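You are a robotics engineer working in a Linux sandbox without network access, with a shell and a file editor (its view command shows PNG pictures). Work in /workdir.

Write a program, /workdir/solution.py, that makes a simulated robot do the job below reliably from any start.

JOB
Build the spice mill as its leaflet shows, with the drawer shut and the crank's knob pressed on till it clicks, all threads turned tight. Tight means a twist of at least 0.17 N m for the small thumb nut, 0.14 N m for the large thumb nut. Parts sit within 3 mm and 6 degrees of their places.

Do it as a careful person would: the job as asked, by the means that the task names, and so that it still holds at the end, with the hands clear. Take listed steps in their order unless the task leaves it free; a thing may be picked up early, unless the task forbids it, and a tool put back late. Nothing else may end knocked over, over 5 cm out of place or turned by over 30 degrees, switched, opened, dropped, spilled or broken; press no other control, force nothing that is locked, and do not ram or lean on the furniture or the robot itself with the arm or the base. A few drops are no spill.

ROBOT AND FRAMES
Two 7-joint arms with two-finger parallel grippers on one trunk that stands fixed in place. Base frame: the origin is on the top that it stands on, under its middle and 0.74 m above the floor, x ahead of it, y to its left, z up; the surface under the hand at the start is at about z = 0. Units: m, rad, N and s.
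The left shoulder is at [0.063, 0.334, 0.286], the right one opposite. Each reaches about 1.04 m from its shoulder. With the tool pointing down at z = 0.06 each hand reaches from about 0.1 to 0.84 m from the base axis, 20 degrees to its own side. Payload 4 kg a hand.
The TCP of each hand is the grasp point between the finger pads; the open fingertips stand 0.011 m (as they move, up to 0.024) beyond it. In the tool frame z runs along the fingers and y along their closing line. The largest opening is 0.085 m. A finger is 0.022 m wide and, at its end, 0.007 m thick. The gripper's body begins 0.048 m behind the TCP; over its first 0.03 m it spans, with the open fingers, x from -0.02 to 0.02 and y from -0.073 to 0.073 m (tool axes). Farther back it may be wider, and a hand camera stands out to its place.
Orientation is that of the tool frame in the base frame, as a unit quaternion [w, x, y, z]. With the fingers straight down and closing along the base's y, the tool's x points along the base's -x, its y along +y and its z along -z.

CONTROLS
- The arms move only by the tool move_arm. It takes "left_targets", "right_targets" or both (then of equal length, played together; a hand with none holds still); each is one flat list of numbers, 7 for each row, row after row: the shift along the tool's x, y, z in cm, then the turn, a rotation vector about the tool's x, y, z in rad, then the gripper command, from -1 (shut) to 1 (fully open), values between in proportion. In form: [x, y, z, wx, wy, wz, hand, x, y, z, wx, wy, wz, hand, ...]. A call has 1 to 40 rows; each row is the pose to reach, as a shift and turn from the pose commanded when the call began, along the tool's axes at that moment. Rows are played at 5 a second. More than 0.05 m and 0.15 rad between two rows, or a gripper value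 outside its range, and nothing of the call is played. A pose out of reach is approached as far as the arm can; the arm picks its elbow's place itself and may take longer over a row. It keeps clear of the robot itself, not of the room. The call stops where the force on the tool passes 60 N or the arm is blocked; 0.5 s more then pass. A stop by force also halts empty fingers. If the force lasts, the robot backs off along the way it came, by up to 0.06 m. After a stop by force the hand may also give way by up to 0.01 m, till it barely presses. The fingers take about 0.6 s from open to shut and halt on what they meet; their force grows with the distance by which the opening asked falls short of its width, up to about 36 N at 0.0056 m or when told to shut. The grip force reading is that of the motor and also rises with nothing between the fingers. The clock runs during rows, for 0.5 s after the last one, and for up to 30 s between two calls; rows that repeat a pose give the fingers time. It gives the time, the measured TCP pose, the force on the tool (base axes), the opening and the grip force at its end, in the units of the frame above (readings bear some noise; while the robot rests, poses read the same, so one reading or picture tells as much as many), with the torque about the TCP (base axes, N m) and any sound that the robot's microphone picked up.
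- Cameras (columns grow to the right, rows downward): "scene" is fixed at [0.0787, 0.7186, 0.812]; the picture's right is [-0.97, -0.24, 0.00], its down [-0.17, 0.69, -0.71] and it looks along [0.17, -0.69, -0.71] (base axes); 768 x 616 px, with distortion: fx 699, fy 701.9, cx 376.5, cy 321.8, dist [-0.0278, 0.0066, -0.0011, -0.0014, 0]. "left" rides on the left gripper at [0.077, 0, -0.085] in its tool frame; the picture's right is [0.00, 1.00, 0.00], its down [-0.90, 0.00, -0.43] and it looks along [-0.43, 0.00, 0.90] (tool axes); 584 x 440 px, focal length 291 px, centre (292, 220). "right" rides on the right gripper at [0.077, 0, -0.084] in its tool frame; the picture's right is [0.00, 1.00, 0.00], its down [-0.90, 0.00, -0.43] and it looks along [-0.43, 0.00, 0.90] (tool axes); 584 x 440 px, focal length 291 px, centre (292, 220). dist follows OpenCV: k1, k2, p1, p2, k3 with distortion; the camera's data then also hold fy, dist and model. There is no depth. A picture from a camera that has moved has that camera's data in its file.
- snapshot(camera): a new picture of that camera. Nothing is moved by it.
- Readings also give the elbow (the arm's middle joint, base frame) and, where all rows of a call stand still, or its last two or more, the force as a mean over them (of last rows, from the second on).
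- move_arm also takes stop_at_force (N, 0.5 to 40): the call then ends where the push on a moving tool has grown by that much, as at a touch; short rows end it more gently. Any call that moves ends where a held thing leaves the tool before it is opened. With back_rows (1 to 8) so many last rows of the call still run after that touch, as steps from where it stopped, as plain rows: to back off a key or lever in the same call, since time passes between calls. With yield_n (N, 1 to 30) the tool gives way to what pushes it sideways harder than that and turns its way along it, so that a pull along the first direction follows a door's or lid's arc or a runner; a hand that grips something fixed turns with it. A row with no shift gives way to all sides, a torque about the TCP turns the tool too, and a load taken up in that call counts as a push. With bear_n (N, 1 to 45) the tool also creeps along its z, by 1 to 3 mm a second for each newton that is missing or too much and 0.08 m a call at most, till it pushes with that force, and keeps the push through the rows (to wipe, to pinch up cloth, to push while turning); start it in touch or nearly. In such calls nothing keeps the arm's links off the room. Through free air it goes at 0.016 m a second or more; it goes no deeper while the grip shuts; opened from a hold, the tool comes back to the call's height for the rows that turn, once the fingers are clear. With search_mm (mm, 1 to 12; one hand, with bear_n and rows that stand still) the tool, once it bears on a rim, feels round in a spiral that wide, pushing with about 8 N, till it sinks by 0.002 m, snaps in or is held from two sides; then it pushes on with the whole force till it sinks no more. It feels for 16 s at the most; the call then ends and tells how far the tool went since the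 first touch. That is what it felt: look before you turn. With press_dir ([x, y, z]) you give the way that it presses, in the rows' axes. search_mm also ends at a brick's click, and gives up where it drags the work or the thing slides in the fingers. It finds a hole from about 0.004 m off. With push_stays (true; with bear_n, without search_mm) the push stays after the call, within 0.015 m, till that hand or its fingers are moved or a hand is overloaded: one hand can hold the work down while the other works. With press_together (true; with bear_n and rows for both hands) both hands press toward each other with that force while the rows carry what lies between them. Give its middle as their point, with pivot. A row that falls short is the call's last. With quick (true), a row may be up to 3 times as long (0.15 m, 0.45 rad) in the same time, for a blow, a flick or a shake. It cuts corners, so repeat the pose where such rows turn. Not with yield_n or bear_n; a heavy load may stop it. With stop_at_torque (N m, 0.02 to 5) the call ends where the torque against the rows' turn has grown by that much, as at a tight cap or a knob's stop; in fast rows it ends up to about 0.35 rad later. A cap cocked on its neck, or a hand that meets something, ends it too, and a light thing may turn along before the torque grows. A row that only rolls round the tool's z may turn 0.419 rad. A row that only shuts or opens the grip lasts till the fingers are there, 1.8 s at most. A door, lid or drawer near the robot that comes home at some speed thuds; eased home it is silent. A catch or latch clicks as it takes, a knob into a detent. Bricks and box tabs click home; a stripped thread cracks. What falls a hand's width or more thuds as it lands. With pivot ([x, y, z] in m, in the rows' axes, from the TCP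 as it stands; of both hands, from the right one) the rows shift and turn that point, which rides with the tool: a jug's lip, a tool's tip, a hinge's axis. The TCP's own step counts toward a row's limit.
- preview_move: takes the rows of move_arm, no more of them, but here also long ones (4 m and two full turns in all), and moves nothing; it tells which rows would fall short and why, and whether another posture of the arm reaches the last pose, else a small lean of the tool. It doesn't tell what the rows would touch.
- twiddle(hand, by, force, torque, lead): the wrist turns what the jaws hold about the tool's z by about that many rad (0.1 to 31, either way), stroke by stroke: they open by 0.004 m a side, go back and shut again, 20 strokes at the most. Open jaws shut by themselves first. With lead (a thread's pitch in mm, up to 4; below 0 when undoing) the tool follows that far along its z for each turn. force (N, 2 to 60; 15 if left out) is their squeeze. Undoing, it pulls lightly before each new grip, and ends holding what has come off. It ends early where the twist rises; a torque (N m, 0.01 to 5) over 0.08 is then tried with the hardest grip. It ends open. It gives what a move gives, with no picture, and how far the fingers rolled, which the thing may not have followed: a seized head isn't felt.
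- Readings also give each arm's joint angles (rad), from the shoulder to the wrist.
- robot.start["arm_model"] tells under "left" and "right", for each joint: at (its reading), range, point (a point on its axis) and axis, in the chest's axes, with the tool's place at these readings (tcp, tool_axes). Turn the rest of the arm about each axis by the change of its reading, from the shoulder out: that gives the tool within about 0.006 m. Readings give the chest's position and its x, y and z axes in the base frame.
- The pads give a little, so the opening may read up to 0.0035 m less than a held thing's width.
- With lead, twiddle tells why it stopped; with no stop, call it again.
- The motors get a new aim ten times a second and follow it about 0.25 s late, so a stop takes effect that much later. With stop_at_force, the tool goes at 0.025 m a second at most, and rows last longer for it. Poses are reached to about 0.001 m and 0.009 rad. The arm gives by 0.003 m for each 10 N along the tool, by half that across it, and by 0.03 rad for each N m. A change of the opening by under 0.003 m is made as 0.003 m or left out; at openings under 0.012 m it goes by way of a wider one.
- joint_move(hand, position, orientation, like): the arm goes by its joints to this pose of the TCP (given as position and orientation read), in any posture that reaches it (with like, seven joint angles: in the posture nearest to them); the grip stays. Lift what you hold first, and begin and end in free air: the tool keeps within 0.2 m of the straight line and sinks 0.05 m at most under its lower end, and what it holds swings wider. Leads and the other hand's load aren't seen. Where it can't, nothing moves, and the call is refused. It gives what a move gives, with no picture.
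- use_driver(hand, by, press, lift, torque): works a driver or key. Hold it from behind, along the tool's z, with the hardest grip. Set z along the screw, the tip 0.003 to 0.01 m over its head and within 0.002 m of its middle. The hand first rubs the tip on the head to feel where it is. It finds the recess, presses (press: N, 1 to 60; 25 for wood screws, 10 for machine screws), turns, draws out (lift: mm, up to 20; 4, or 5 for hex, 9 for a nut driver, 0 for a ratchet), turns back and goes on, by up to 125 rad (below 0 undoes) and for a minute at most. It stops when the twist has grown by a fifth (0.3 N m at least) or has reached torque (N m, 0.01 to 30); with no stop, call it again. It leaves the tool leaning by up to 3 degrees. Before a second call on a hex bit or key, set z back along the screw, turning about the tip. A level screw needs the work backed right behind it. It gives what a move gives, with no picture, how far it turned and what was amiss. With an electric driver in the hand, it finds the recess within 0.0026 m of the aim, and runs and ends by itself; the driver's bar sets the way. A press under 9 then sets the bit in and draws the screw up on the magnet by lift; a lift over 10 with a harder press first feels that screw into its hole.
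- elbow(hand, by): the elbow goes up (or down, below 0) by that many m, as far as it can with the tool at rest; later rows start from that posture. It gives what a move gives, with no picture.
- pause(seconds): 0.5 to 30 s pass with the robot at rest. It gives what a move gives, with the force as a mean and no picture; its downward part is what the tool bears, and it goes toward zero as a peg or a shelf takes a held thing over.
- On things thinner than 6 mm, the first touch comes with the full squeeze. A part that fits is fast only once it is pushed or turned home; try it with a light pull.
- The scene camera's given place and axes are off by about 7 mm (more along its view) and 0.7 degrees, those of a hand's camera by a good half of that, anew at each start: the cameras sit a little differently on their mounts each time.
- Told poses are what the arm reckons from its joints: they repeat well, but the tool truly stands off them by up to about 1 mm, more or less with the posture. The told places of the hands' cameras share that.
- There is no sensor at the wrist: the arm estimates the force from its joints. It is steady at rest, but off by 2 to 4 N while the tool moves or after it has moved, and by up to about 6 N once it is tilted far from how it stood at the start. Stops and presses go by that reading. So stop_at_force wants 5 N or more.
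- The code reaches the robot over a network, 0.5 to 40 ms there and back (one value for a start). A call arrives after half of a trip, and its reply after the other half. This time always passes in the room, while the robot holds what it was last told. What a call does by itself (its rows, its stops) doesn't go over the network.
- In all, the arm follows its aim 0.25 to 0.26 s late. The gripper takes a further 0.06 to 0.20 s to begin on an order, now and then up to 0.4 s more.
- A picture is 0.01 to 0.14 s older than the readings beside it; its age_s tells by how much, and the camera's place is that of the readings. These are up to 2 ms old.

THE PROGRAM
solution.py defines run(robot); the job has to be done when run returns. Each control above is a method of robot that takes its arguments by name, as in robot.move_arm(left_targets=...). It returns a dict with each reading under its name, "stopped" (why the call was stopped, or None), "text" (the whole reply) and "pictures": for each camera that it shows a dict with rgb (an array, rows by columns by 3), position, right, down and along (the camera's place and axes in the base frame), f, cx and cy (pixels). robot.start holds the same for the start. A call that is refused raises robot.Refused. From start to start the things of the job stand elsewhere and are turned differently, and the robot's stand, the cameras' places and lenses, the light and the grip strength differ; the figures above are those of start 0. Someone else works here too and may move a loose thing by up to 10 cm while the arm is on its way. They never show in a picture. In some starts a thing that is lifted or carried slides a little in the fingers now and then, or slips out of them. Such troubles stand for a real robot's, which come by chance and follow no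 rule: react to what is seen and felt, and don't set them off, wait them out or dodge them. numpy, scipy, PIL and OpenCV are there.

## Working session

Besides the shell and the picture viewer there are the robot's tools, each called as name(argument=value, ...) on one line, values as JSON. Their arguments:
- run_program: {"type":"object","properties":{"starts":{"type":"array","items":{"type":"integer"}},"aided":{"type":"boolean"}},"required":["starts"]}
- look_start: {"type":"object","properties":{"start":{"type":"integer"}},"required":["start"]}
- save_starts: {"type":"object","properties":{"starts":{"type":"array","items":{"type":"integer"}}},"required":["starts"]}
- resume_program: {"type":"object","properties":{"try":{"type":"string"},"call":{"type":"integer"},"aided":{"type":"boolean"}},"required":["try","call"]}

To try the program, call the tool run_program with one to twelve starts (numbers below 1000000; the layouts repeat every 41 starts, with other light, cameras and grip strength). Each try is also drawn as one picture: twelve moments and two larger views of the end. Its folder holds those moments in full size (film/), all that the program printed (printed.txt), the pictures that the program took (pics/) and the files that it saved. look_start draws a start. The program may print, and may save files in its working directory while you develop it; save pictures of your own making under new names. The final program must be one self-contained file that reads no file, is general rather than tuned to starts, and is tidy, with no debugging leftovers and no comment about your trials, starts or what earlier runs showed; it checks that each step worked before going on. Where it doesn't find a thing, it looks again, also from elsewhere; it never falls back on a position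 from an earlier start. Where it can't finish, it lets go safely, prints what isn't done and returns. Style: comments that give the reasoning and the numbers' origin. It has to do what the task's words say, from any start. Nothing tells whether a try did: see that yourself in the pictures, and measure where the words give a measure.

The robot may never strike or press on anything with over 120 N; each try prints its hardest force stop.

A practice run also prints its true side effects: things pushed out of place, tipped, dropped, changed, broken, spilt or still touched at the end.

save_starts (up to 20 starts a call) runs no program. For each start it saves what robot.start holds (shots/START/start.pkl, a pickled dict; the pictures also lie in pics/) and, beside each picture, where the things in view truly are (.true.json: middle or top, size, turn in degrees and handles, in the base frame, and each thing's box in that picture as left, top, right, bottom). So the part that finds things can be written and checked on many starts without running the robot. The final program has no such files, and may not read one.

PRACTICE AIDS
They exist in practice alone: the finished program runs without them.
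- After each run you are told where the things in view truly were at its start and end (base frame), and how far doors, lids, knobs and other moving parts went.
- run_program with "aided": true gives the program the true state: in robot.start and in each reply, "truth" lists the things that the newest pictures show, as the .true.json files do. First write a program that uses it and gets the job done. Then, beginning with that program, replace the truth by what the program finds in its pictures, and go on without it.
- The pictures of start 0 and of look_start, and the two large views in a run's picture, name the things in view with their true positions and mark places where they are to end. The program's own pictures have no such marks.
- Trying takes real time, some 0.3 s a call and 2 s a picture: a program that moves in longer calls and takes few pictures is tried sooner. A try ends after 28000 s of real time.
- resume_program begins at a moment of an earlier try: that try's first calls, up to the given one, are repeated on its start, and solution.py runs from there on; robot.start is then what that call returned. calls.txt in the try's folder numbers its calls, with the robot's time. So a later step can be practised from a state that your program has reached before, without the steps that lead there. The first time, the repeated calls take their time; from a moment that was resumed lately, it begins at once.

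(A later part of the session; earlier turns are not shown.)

run_program(starts=[33,34,35,36,37,38,27,31,5,7,16,22], aided=true)

```text
start 33: the program ran to its end; ended at 1665 s after 545 calls; force stops 0; side effects: none; picture: runs/031_start33/film.png
truly, at the start (base frame, m): mill drawer middle [0.513, -0.156, 0.019], turned 73.0 degrees; lower burr middle [0.194, -0.147, 0.007], turned 55.0 degrees; copper bush middle [0.253, -0.461, 0.005], turned -23.0 degrees; upper burr middle [0.272, -0.376, 0.051], turned 33.0 degrees; green burr ring middle [0.186, -0.276, 0.018], turned 89.0 degrees; hopper middle [0.472, 0.142, 0.023], turned 8.0 degrees; pillar middle [0.43, -0.376, 0.018], turned 30.0 degrees; red fibre washer middle [0.29, -0.186, 0.004], turned 163.0 degrees; pillar middle [0.4, -0.436, 0.018], turned 66.0 degrees; red fibre washer middle [0.055, -0.087, 0.004], turned 2.0 degrees; hopper lid middle [0.489, -0.025, 0.011], turned -119.0 degrees; crank middle [0.293, -0.087, 0.014], turned 57.0 degrees; steel collar middle [0.361, -0.385, 0.004], turned -140.0 degrees; small thumb nut middle [0.28, 0.071, 0.007], turned -177.0 degrees; small thumb nut middle [0.34, 0.084, 0.007], turned -54.0 degrees; large thumb nut middle [0.188, -0.468, 0.007], turned -11.0 degrees
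truly, at the end (base frame, m): mill drawer middle [0.385, -0.206, 0.031], turned -90.0 degrees; upper burr middle [0.395, -0.207, 0.132], turned 1.0 degrees; green burr ring middle [0.396, -0.207, 0.084], turned 91.0 degrees; hopper middle [0.395, -0.207, 0.125], turned 90.0 degrees; pillar middle [0.395, -0.285, 0.084], turned 31.0 degrees; red fibre washer middle [0.395, -0.129, 0.114], turned 148.0 degrees; pillar middle [0.395, -0.129, 0.084], turned 135.0 degrees; red fibre washer middle [0.395, -0.285, 0.114], turned -75.0 degrees; hopper lid middle [0.395, -0.207, 0.153], turned -121.0 degrees; crank middle [0.396, -0.248, 0.179], turned -89.0 degrees; steel collar middle [0.411, 0.047, 0.013], turned -119.0 degrees; small thumb nut middle [0.395, -0.285, 0.125], turned -167.0 degrees; small thumb nut middle [0.395, -0.129, 0.125], turned -106.0 degrees; large thumb nut middle [0.188, -0.468, 0.007], turned -11.0 degrees; crank knob middle [0.322, -0.518, 0.013], turned -95.0 degrees; hob knob middle [0.25, 0.213, 0.009], turned -90.0 degrees
Stopped: the collar is not to be found
Not done: collar, large thumb nut, knob
t 1665 mishaps 0 hunts 8 aside 8

start 34: the program ran to its end; ended at 1907 s after 581 calls; force stops 0; side effects: none; picture: runs/031_start34/film.png
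truly, at the start (base frame, m): mill drawer middle [0.239, 0.081, 0.019], turned 10.0 degrees; lower burr middle [0.485, -0.323, 0.007], turned 30.0 degrees; copper bush middle [0.346, -0.37, 0.005], turned 175.0 degrees; upper burr middle [0.517, -0.184, 0.051], turned 145.0 degrees; green burr ring middle [0.254, -0.289, 0.018], turned -169.0 degrees; hopper middle [0.14, -0.14, 0.023], turned -164.0 degrees; pillar middle [0.128, -0.265, 0.018], turned 155.0 degrees; red fibre washer middle [0.298, -0.157, 0.004], turned -89.0 degrees; pillar middle [0.506, -0.419, 0.018], turned -134.0 degrees; red fibre washer middle [0.172, -0.04, 0.004], turned 52.0 degrees; hopper lid middle [0.42, -0.053, 0.011], turned -152.0 degrees; crank middle [0.297, -0.401, 0.014], turned 80.0 degrees; steel collar middle [0.3, -0.505, 0.004], turned -122.0 degrees; small thumb nut middle [0.278, -0.086, 0.007], turned 28.0 degrees; small thumb nut middle [0.532, 0.081, 0.007], turned 106.0 degrees; large thumb nut middle [0.65, -0.444, 0.007], turned -73.0 degrees
truly, at the end (base frame, m): mill drawer middle [0.385, -0.207, 0.031], turned -90.0 degrees; lower burr middle [0.395, -0.207, 0.073], turned 17.0 degrees; copper bush middle [0.395, -0.207, 0.085], turned 173.0 degrees; upper burr middle [0.395, -0.207, 0.132], turned 2.0 degrees; green burr ring middle [0.395, -0.208, 0.084], turned -154.0 degrees; hopper middle [0.395, -0.208, 0.125], turned 90.0 degrees; pillar middle [0.394, -0.129, 0.084], turned 154.0 degrees; red fibre washer middle [0.395, -0.285, 0.114], turned 32.0 degrees; pillar middle [0.395, -0.285, 0.084], turned -130.0 degrees; red fibre washer middle [0.395, -0.129, 0.114], turned 105.0 degrees; hopper lid middle [0.395, -0.208, 0.153], turned -152.0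 degrees; crank middle [0.395, -0.248, 0.18], turned -90.0 degrees; steel collar middle [0.395, -0.207, 0.187], turned -56.0 degrees; small thumb nut middle [0.395, -0.129, 0.125], turned 35.0 degrees; small thumb nut middle [0.395, -0.285, 0.125], turned 112.0 degrees; large thumb nut middle [0.395, -0.207, 0.199], turned -129.0 degrees
t 1907 mishaps 0 hunts 5 aside 8

start 35: the program ran to its end; ended at 2388 s after 796 calls; force stops 0; side effects: none; picture: runs/031_start35/film.png
truly, at the start (base frame, m): mill drawer middle [0.335, -0.118, 0.019], turned -23.0 degrees; lower burr middle [0.222, -0.262, 0.007], turned 70.0 degrees; copper bush middle [0.246, -0.554, 0.005], turned 167.0 degrees; upper burr middle [0.339, -0.474, 0.051], turned -85.0 degrees; green burr ring middle [0.462, -0.528, 0.018], turned -20.0 degrees; hopper middle [0.565, -0.009, 0.023], turned -169.0 degrees; pillar middle [0.256, -0.477, 0.018], turned -2.0 degrees; red fibre washer middle [0.225, 0.036, 0.004], turned -69.0 degrees; pillar middle [0.286, -0.343, 0.018], turned 87.0 degrees; red fibre washer middle [0.15, -0.261, 0.004], turned 159.0 degrees; hopper lid middle [0.504, -0.232, 0.011], turned -66.0 degrees; crank middle [0.09, -0.536, 0.014], turned 96.0 degrees; steel collar middle [0.212, -0.399, 0.004], turned 168.0 degrees; small thumb nut middle [0.204, -0.108, 0.007], turned 36.0 degrees; small thumb nut middle [0.283, -0.246, 0.007], turned -16.0 degrees; large thumb nut middle [0.541, -0.357, 0.007], turned -59.0 degrees
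truly, at the end (base frame, m): 
t 2388 mishaps 4 hunts 13 aside 18

start 36: the program ran to its end; ended at 1527 s after 589 calls; force stops 0; side effects: mill washer0 on the floor; picture: runs/031_start36/film.png
truly, at the start (base frame, m): mill drawer middle [0.286, -0.58, 0.019], turned 13.0 degrees; lower burr middle [0.36, -0.729, 0.007], turned -171.0 degrees; copper bush middle [0.273, -0.691, 0.005], turned 75.0 degrees; upper burr middle [0.211, -0.748, 0.051], turned -8.0 degrees; green burr ring middle [0.477, -0.69, 0.018], turned 118.0 degrees; hopper middle [0.438, -0.199, 0.023], turned -8.0 degrees; pillar middle [0.17, -0.6, 0.018], turned -153.0 degrees; red fibre washer middle [0.493, -0.327, 0.004], turned -99.0 degrees; pillar middle [0.517, -0.487, 0.018], turned 40.0 degrees; red fibre washer middle [0.241, -0.256, 0.004], turned -110.0 degrees; hopper lid middle [0.269, -0.448, 0.011], turned -70.0 degrees; crank middle [0.499, -0.793, 0.014], turned 176.0 degrees; steel collar middle [0.404, -0.79, 0.004], turned -165.0 degrees; small thumb nut middle [0.182, -0.278, 0.007], turned 145.0 degrees; small thumb nut middle [0.141, -0.186, 0.007], turned 79.0 degrees; large thumb nut middle [0.08, -0.758, 0.007], turned -121.0 degrees
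truly, at the end (base frame, m): mill drawer middle [0.385, -0.507, 0.031], turned -90.0 degrees; upper burr middle [0.395, -0.507, 0.132], turned -90.0 degrees; green burr ring middle [0.396, -0.508, 0.084], turned 119.0 degrees; hopper middle [0.395, -0.506, 0.125], turned -90.0 degrees; pillar middle [0.395, -0.585, 0.084], turned -120.0 degrees; red fibre washer middle [-0.14, -2.613, -0.729], turned -113.0 degrees; pillar middle [0.395, -0.43, 0.084], turned -120.0 degrees; red fibre washer middle [0.395, -0.585, 0.115], turned 165.0 degrees; hopper lid middle [0.269, -0.448, 0.011], turned -70.0 degrees; crank middle [0.499, -0.793, 0.014], turned 176.0 degrees; steel collar middle [0.404, -0.79, 0.004], turned -165.0 degrees; small thumb nut middle [0.182, -0.278, 0.007], turned 145.0 degrees; small thumb nut middle [0.141, -0.186, 0.007], turned 79.0 degrees; large thumb nut middle [0.08, -0.758, 0.007], turned -121.0 degrees; crank knob middle [0.459, -0.485, 0.013], turned -6.0 degrees; hob knob middle [0.25, -0.087, 0.009], turned -90.0 degrees
Stopped: the washer is not to be found
Not done: washer, small thumb nut, small thumb nut, lid, crank, collar, large thumb nut, knob
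t 1527 mishaps 2 hunts 10 aside 10

start 37: the program ran to its end; ended at 1997 s after 665 calls; force stops 0; side effects: none; picture: runs/031_start37/film.png
truly, at the start (base frame, m): mill drawer middle [0.172, 0.249, 0.019], turned -121.0 degrees; lower burr middle [0.22, -0.118, 0.007], turned -53.0 degrees; copper bush middle [0.198, -0.02, 0.005], turned -22.0 degrees; upper burr middle [0.51, -0.339, 0.051], turned -96.0 degrees; green burr ring middle [0.199, -0.208, 0.018], turned 87.0 degrees; hopper middle [0.328, 0.18, 0.023], turned -95.0 degrees; pillar middle [0.454, -0.17, 0.018], turned -172.0 degrees; red fibre washer middle [0.452, -0.004, 0.004], turned 4.0 degrees; pillar middle [0.281, -0.158, 0.018], turned 175.0 degrees; red fibre washer middle [0.108, 0.044, 0.004], turned 146.0 degrees; hopper lid middle [0.495, 0.277, 0.011], turned -124.0 degrees; crank middle [0.312, -0.262, 0.014], turned -61.0 degrees; steel collar middle [0.175, 0.091, 0.004], turned 31.0 degrees; small thumb nut middle [0.195, 0.027, 0.007], turned 130.0 degrees; small thumb nut middle [0.225, 0.082, 0.007], turned -55.0 degrees; large thumb nut middle [0.455, -0.105, 0.007], turned 178.0 degrees
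truly, at the end (base frame, m): mill drawer middle [0.335, -0.057, 0.031], turned -90.0 degrees; lower burr middle [0.345, -0.057, 0.073], turned -56.0 degrees; copper bush middle [0.345, -0.057, 0.085], turned -161.0 degrees; upper burr middle [0.345, -0.057, 0.132], turned -90.0 degrees; green burr ring middle [0.345, -0.058, 0.084], turned -8.0 degrees; hopper middle [0.345, -0.057, 0.125], turned -90.0 degrees; pillar middle [0.345, -0.135, 0.084], turned 87.0 degrees; red fibre washer middle [0.345, -0.135, 0.114], turned 5.0 degrees; pillar middle [0.345, 0.021, 0.084], turned -171.0 degrees; red fibre washer middle [0.345, 0.021, 0.114], turned 179.0 degrees; hopper lid middle [0.345, -0.057, 0.153], turned -122.0 degrees; crank middle [0.345, -0.098, 0.18], turned -91.0 degrees; steel collar middle [0.345, -0.057, 0.187], turned 80.0 degrees; small thumb nut middle [0.345, -0.135, 0.125], turned 140.0 degrees; small thumb nut middle [0.345, 0.021, 0.125], turned -59.0 degrees; large thumb nut middle [0.345, -0.057, 0.199], turned -62.0 degrees
t 1997 mishaps 3 hunts 10 aside 11

start 38: the program ran to its end; ended at 2157 s after 713 calls; force stops 0; side effects: none; picture: runs/031_start38/film.png
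truly, at the start (base frame, m): mill drawer middle [0.127, -0.6, 0.019], turned -67.0 degrees; lower burr middle [0.294, -0.408, 0.007], turned -46.0 degrees; copper bush middle [0.597, -0.776, 0.005], turned -42.0 degrees; upper burr middle [0.502, -0.738, 0.051], turned -58.0 degrees; green burr ring middle [0.201, -0.481, 0.018], turned -171.0 degrees; hopper middle [0.381, -0.257, 0.023], turned -84.0 degrees; pillar middle [0.111, -0.809, 0.018], turned 79.0 degrees; red fibre washer middle [0.211, -0.165, 0.004], turned 118.0 degrees; pillar middle [0.284, -0.53, 0.018], turned 175.0 degrees; red fibre washer middle [0.424, -0.134, 0.004], turned -168.0 degrees; hopper lid middle [0.532, -0.236, 0.011], turned 80.0 degrees; crank middle [0.366, -0.708, 0.014], turned 127.0 degrees; steel collar middle [0.281, -0.75, 0.004], turned 22.0 degrees; small thumb nut middle [0.212, -0.227, 0.007], turned 82.0 degrees; small thumb nut middle [0.244, -0.339, 0.007], turned -18.0 degrees; large thumb nut middle [0.453, -0.671, 0.007], turned 80.0 degrees
truly, at the end (base frame, m): mill drawer middle [0.385, -0.507, 0.031], turned -91.0 degrees; lower burr middle [0.395, -0.507, 0.073], turned -20.0 degrees; green burr ring middle [0.395, -0.508, 0.084], turned -168.0 degrees; hopper middle [0.395, -0.507, 0.125], turned -90.0 degrees; pillar middle [0.395, -0.585, 0.084], turned -105.0 degrees; red fibre washer middle [0.395, -0.429, 0.114], turned 145.0 degrees; pillar middle [0.395, -0.429, 0.084], turned 60.0 degrees; red fibre washer middle [0.394, -0.585, 0.114], turned -18.0 degrees; hopper lid middle [0.395, -0.507, 0.153], turned 76.0 degrees; crank middle [0.395, -0.548, 0.18], turned -91.0 degrees; steel collar middle [0.395, -0.507, 0.187], turned 163.0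 degrees; small thumb nut middle [0.395, -0.585, 0.125], turned -95.0 degrees; small thumb nut middle [0.395, -0.429, 0.125], turned -14.0 degrees; large thumb nut middle [0.395, -0.507, 0.199], turned 100.0 degrees; crank knob middle [0.394, -0.593, 0.19], turned 114.0 degrees; spice mill leaflet middle [0.675, -0.517, 0.133], turned -90.0 degrees
t 2157 mishaps 7 hunts 14 aside 15

start 27: the program ran to its end; ended at 2596 s after 818 calls; force stops 0; side effects: none; picture: runs/031_start27/film.png
truly, at the start (base frame, m): mill drawer middle [0.245, -0.285, 0.019], turned -66.0 degrees; lower burr middle [0.089, -0.547, 0.007], turned -136.0 degrees; copper bush middle [0.329, -0.381, 0.005], turned 97.0 degrees; upper burr middle [0.317, -0.56, 0.051], turned 174.0 degrees; green burr ring middle [0.45, -0.52, 0.018], turned 12.0 degrees; hopper middle [0.328, -0.038, 0.023], turned 24.0 degrees; pillar middle [0.382, -0.594, 0.018], turned -50.0 degrees; red fibre washer middle [0.475, -0.038, 0.004], turned -142.0 degrees; pillar middle [0.389, -0.53, 0.018], turned 79.0 degrees; red fibre washer middle [0.092, -0.109, 0.004], turned 44.0 degrees; hopper lid middle [0.502, -0.148, 0.011], turned -138.0 degrees; crank middle [0.507, -0.32, 0.014], turned 21.0 degrees; steel collar middle [0.186, -0.555, 0.004], turned -134.0 degrees; small thumb nut middle [0.503, 0.06, 0.007], turned 151.0 degrees; small thumb nut middle [0.387, -0.144, 0.007], turned 118.0 degrees; large thumb nut middle [0.639, -0.578, 0.007], turned -12.0 degrees
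truly, at the end (base frame, m): mill drawer middle [0.385, -0.307, 0.031], turned -90.0 degrees; copper bush middle [0.395, -0.307, 0.085], turned 103.0 degrees; green burr ring middle [0.396, -0.307, 0.084], turned 67.0 degrees; hopper middle [0.395, -0.308, 0.125], turned 90.0 degrees; pillar middle [0.395, -0.229, 0.084], turned -75.0 degrees; red fibre washer middle [0.395, -0.229, 0.114], turned 135.0 degrees; pillar middle [0.395, -0.385, 0.084], turned 148.0 degrees; red fibre washer middle [0.395, -0.386, 0.114], turned -46.0 degrees; hopper lid middle [0.395, -0.307, 0.153], turned -135.0 degrees; crank middle [0.396, -0.348, 0.18], turned -90.0 degrees; steel collar middle [0.395, -0.307, 0.187], turned 130.0 degrees; small thumb nut middle [0.395, -0.385, 0.125], turned 155.0 degrees; small thumb nut middle [0.395, -0.229, 0.125], turned -35.0 degrees; large thumb nut middle [0.395, -0.307, 0.199], turned -8.0 degrees; crank knob middle [0.396, -0.393, 0.19], turned 94.0 degrees; spice mill leaflet middle [0.679, -0.307, 0.133], turned -90.0 degrees
t 2596 mishaps 0 hunts 13 aside 18

start 31: the program ran to its end; ended at 2134 s after 706 calls; force stops 0; side effects: none; picture: runs/031_start31/film.png
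truly, at the start (base frame, m): mill drawer middle [0.258, 0.092, 0.019], turned -77.0 degrees; lower burr middle [0.098, -0.097, 0.007], turned 124.0 degrees; copper bush middle [0.304, -0.378, 0.005], turned -38.0 degrees; upper burr middle [0.455, -0.299, 0.051], turned -67.0 degrees; green burr ring middle [0.445, -0.168, 0.018], turned -33.0 degrees; hopper middle [0.393, 0.205, 0.023], turned -70.0 degrees; pillar middle [0.546, -0.324, 0.018], turned -129.0 degrees; red fibre washer middle [0.211, -0.037, 0.004], turned -96.0 degrees; pillar middle [0.38, -0.353, 0.018], turned -136.0 degrees; red fibre washer middle [0.211, -0.107, 0.004], turned -158.0 degrees; hopper lid middle [0.456, 0.024, 0.011], turned 28.0 degrees; crank middle [0.317, -0.257, 0.014], turned -91.0 degrees; steel collar middle [0.217, -0.185, 0.004], turned -105.0 degrees; small thumb nut middle [0.231, 0.271, 0.007], turned 170.0 degrees; small thumb nut middle [0.088, 0.061, 0.007], turned 119.0 degrees; large thumb nut middle [0.263, -0.239, 0.007], turned 152.0 degrees
truly, at the end (base frame, m): 
t 2134 mishaps 2 hunts 9 aside 13

start 5: the program ran to its end; ended at 957 s after 406 calls; force stops 0; side effects: none; picture: runs/031_start5/film.png
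truly, at the start (base frame, m): mill drawer middle [0.104, 0.221, 0.019], turned 11.0 degrees; lower burr middle [0.157, -0.187, 0.007], turned -15.0 degrees; copper bush middle [0.428, -0.167, 0.005], turned -66.0 degrees; upper burr middle [0.529, -0.318, 0.051], turned -50.0 degrees; green burr ring middle [0.224, -0.037, 0.018], turned -109.0 degrees; hopper middle [0.35, 0.178, 0.023], turned -90.0 degrees; pillar middle [0.264, -0.187, 0.018], turned 74.0 degrees; red fibre washer middle [0.201, 0.182, 0.004], turned -22.0 degrees; pillar middle [0.444, 0.03, 0.018], turned 40.0 degrees; red fibre washer middle [0.258, 0.096, 0.004], turned 93.0 degrees; hopper lid middle [0.179, 0.091, 0.011], turned -92.0 degrees; crank middle [0.393, -0.296, 0.014], turned -110.0 degrees; steel collar middle [0.161, -0.299, 0.004], turned -44.0 degrees; small thumb nut middle [0.45, 0.292, 0.007], turned -95.0 degrees; small thumb nut middle [0.444, 0.121, 0.007], turned -51.0 degrees; large thumb nut middle [0.509, -0.398, 0.007], turned -99.0 degrees
truly, at the end (base frame, m): mill drawer middle [0.335, -0.057, 0.031], turned -90.0 degrees; copper bush middle [0.345, -0.057, 0.085], turned -66.0 degrees; upper burr middle [0.345, -0.057, 0.132], turned -90.0 degrees; green burr ring middle [0.344, -0.057, 0.084], turned -74.0 degrees; hopper middle [0.345, -0.058, 0.125], turned -90.0 degrees; red fibre washer middle [0.345, -0.135, 0.115], turned -62.0 degrees; pillar middle [0.345, -0.135, 0.084], turned -132.0 degrees; red fibre washer middle [0.345, 0.021, 0.115], turned 74.0 degrees; hopper lid middle [0.179, 0.091, 0.011], turned -92.0 degrees; crank middle [0.393, -0.296, 0.014], turned -110.0 degrees; steel collar middle [0.161, -0.299, 0.004], turned -44.0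 degrees; small thumb nut middle [0.45, 0.292, 0.007], turned -95.0 degrees; small thumb nut middle [0.444, 0.121, 0.007], turned -51.0 degrees; large thumb nut middle [0.509, -0.398, 0.007], turned -99.0 degrees; crank knob middle [0.298, -0.248, 0.013], turned -155.0 degrees; spice mill leaflet middle [0.596, 0.025, 0.133], turned -95.0 degrees
Stopped: the small thumb nut did not go on: the hand fell short
Not done: small thumb nut, small thumb nut, lid, crank, collar, large thumb nut, knob
t 957 mishaps 20 hunts 5 aside 8

start 7: the program ran to its end; ended at 2519 s after 842 calls; force stops 0; side effects: none; picture: runs/031_start7/film.png
truly, at the start (base frame, m): mill drawer middle [0.207, -0.055, 0.019], turned 27.0 degrees; lower burr middle [0.28, -0.412, 0.007], turned 33.0 degrees; copper bush middle [0.39, -0.478, 0.005], turned 113.0 degrees; upper burr middle [0.621, -0.579, 0.051], turned 160.0 degrees; green burr ring middle [0.126, -0.555, 0.018], turned -47.0 degrees; hopper middle [0.463, -0.055, 0.023], turned -113.0 degrees; pillar middle [0.499, -0.505, 0.018], turned -79.0 degrees; red fibre washer middle [0.526, -0.247, 0.004], turned -78.0 degrees; pillar middle [0.088, -0.409, 0.018], turned 102.0 degrees; red fibre washer middle [0.09, -0.198, 0.004], turned 145.0 degrees; hopper lid middle [0.274, -0.208, 0.011], turned -110.0 degrees; crank middle [0.182, -0.384, 0.014], turned -110.0 degrees; steel collar middle [0.259, -0.314, 0.004], turned 82.0 degrees; small thumb nut middle [0.492, -0.3, 0.007], turned -179.0 degrees; small thumb nut middle [0.182, -0.234, 0.007], turned 15.0 degrees; large thumb nut middle [0.4, -0.594, 0.007], turned 88.0 degrees
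truly, at the end (base frame, m): mill drawer middle [0.385, -0.308, 0.031], turned -90.0 degrees; lower burr middle [0.395, -0.307, 0.073], turned 56.0 degrees; green burr ring middle [0.395, -0.307, 0.084], turned -55.0 degrees; hopper middle [0.395, -0.308, 0.125], turned 90.0 degrees; pillar middle [0.395, -0.385, 0.084], turned -82.0 degrees; red fibre washer middle [0.395, -0.385, 0.114], turned -107.0 degrees; pillar middle [0.395, -0.229, 0.084], turned 134.0 degrees; red fibre washer middle [0.395, -0.229, 0.114], turned -134.0 degrees; hopper lid middle [0.395, -0.307, 0.153], turned -114.0 degrees; crank middle [0.395, -0.348, 0.18], turned -91.0 degrees; steel collar middle [0.395, -0.307, 0.187], turned -64.0 degrees; small thumb nut middle [0.395, -0.385, 0.125], turned -40.0 degrees; small thumb nut middle [0.395, -0.229, 0.125], turned 53.0 degrees; large thumb nut middle [0.395, -0.307, 0.199], turned 106.0 degrees; crank knob middle [0.395, -0.393, 0.19], turned -120.0 degrees; spice mill leaflet middle [0.656, -0.279, 0.133], turned -90.0 degrees
t 2519 mishaps 3 hunts 8 aside 12

start 16: the program ran to its end; ended at 2035 s after 629 calls; force stops 0; side effects: none; picture: runs/031_start16/film.png
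truly, at the start (base frame, m): mill drawer middle [0.27, 0.019, 0.019], turned -10.0 degrees; lower burr middle [0.496, -0.449, 0.007], turned -177.0 degrees; copper bush middle [0.201, -0.387, 0.005], turned -78.0 degrees; upper burr middle [0.484, -0.33, 0.051], turned -48.0 degrees; green burr ring middle [0.091, -0.431, 0.018], turned 108.0 degrees; hopper middle [0.391, 0.031, 0.023], turned -90.0 degrees; pillar middle [0.303, -0.176, 0.018], turned -104.0 degrees; red fibre washer middle [0.197, 0.067, 0.004], turned -54.0 degrees; pillar middle [0.246, -0.456, 0.018], turned -106.0 degrees; red fibre washer middle [0.311, 0.17, 0.004], turned -160.0 degrees; hopper lid middle [0.502, 0.023, 0.011], turned 168.0 degrees; crank middle [0.416, -0.438, 0.014], turned -88.0 degrees; steel collar middle [0.246, -0.24, 0.004], turned -29.0 degrees; small thumb nut middle [0.518, -0.182, 0.007], turned 157.0 degrees; small thumb nut middle [0.297, 0.125, 0.007], turned 70.0 degrees; large thumb nut middle [0.269, -0.375, 0.007], turned 68.0 degrees
truly, at the end (base frame, m): mill drawer middle [0.385, -0.207, 0.031], turned -90.0 degrees; lower burr middle [0.395, -0.207, 0.073], turned -169.0 degrees; copper bush middle [0.395, -0.207, 0.085], turned -79.0 degrees; upper burr middle [0.395, -0.207, 0.132], turned -90.0 degrees; green burr ring middle [0.396, -0.206, 0.084], turned -122.0 degrees; hopper middle [0.395, -0.207, 0.125], turned -90.0 degrees; pillar middle [0.395, -0.129, 0.084], turned -105.0 degrees; red fibre washer middle [0.395, -0.129, 0.114], turned -80.0 degrees; pillar middle [0.395, -0.285, 0.084], turned -109.0 degrees; red fibre washer middle [0.395, -0.285, 0.114], turned -163.0 degrees; hopper lid middle [0.395, -0.207, 0.153], turned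 170.0 degrees; crank middle [0.395, -0.248, 0.18], turned -91.0 degrees; steel collar middle [0.395, -0.207, 0.187], turned -44.0 degrees; small thumb nut middle [0.395, -0.285, 0.125], turned 168.0 degrees; small thumb nut middle [0.395, -0.129, 0.125], turned 153.0 degrees; large thumb nut middle [0.395, -0.207, 0.199], turned -28.0 degrees
t 2035 mishaps 5 hunts 8 aside 9

start 22: the program ran to its end; ended at 1883 s after 615 calls; force stops 0; side effects: none; picture: runs/031_start22/film.png
truly, at the start (base frame, m): mill drawer middle [0.227, 0.093, 0.019], turned -161.0 degrees; lower burr middle [0.483, -0.241, 0.007], turned -134.0 degrees; copper bush middle [0.174, -0.244, 0.005], turned 81.0 degrees; upper burr middle [0.114, -0.076, 0.051], turned -129.0 degrees; green burr ring middle [0.303, -0.25, 0.018], turned -162.0 degrees; hopper middle [0.365, 0.174, 0.023], turned -94.0 degrees; pillar middle [0.252, -0.108, 0.018], turned -16.0 degrees; red fibre washer middle [0.191, 0.181, 0.004], turned 158.0 degrees; pillar middle [0.425, -0.373, 0.018], turned 159.0 degrees; red fibre washer middle [0.086, 0.182, 0.004], turned -62.0 degrees; hopper lid middle [0.519, 0.247, 0.011], turned 167.0 degrees; crank middle [0.487, -0.131, 0.014], turned 98.0 degrees; steel collar middle [0.235, -0.006, 0.004], turned -41.0 degrees; small thumb nut middle [0.099, 0.094, 0.007], turned -9.0 degrees; small thumb nut middle [0.458, 0.107, 0.007], turned -135.0 degrees; large thumb nut middle [0.384, -0.248, 0.007], turned 168.0 degrees
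truly, at the end (base frame, m): mill drawer middle [0.335, -0.057, 0.031], turned -89.0 degrees; lower burr middle [0.345, -0.057, 0.073], turned -99.0 degrees; green burr ring middle [0.345, -0.057, 0.084], turned 82.0 degrees; hopper middle [0.345, -0.057, 0.125], turned -90.0 degrees; pillar middle [0.345, -0.135, 0.084], turned -33.0 degrees; red fibre washer middle [0.345, -0.135, 0.114], turned 113.0 degrees; pillar middle [0.345, 0.021, 0.084], turned -135.0 degrees; red fibre washer middle [0.344, 0.021, 0.114], turned -72.0 degrees; hopper lid middle [0.345, -0.057, 0.153], turned 166.0 degrees; crank middle [0.345, -0.098, 0.18], turned -90.0 degrees; steel collar middle [0.345, -0.057, 0.187], turned 5.0 degrees; small thumb nut middle [0.345, 0.021, 0.125], turned -4.0 degrees; small thumb nut middle [0.345, -0.135, 0.125], turned 99.0 degrees; large thumb nut middle [0.345, -0.057, 0.199], turned 16.0 degrees; crank knob middle [0.346, -0.143, 0.19], turned -91.0 degrees; spice mill leaflet middle [0.629, -0.057, 0.133], turned -90.0 degrees
t 1883 mishaps 1 hunts 9 aside 10
```

```bash
cd /workdir && cat a.txt | tail -20; cat b.txt | tail -20; ls runs | tail -15; wc -l src/*.py
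```

```text
1254 030_start21 small thumb nut [0.58 0.18] up -1: >-1 >0 >0 >1 seat 0.3 8s
0 bad of 300
2392 029_start9 upper burr [ 0.49 -0.14] up -0: !!there is no way to take the upper burr 2s
1 bad of 300
030_start30
030_start31
030_start32
031_start16
031_start22
031_start27
031_start31
031_start33
031_start34
031_start35
031_start36
031_start37
031_start38
031_start5
031_start7
   127 src/10_geometry.py
   251 src/20_shapes.py
   346 src/30_vision.py
   241 src/40_scene.py
   157 src/45_seats.py
   361 src/50_plan.py
   158 src/60_arm.py
   549 src/70_job.py
  2190 total
```

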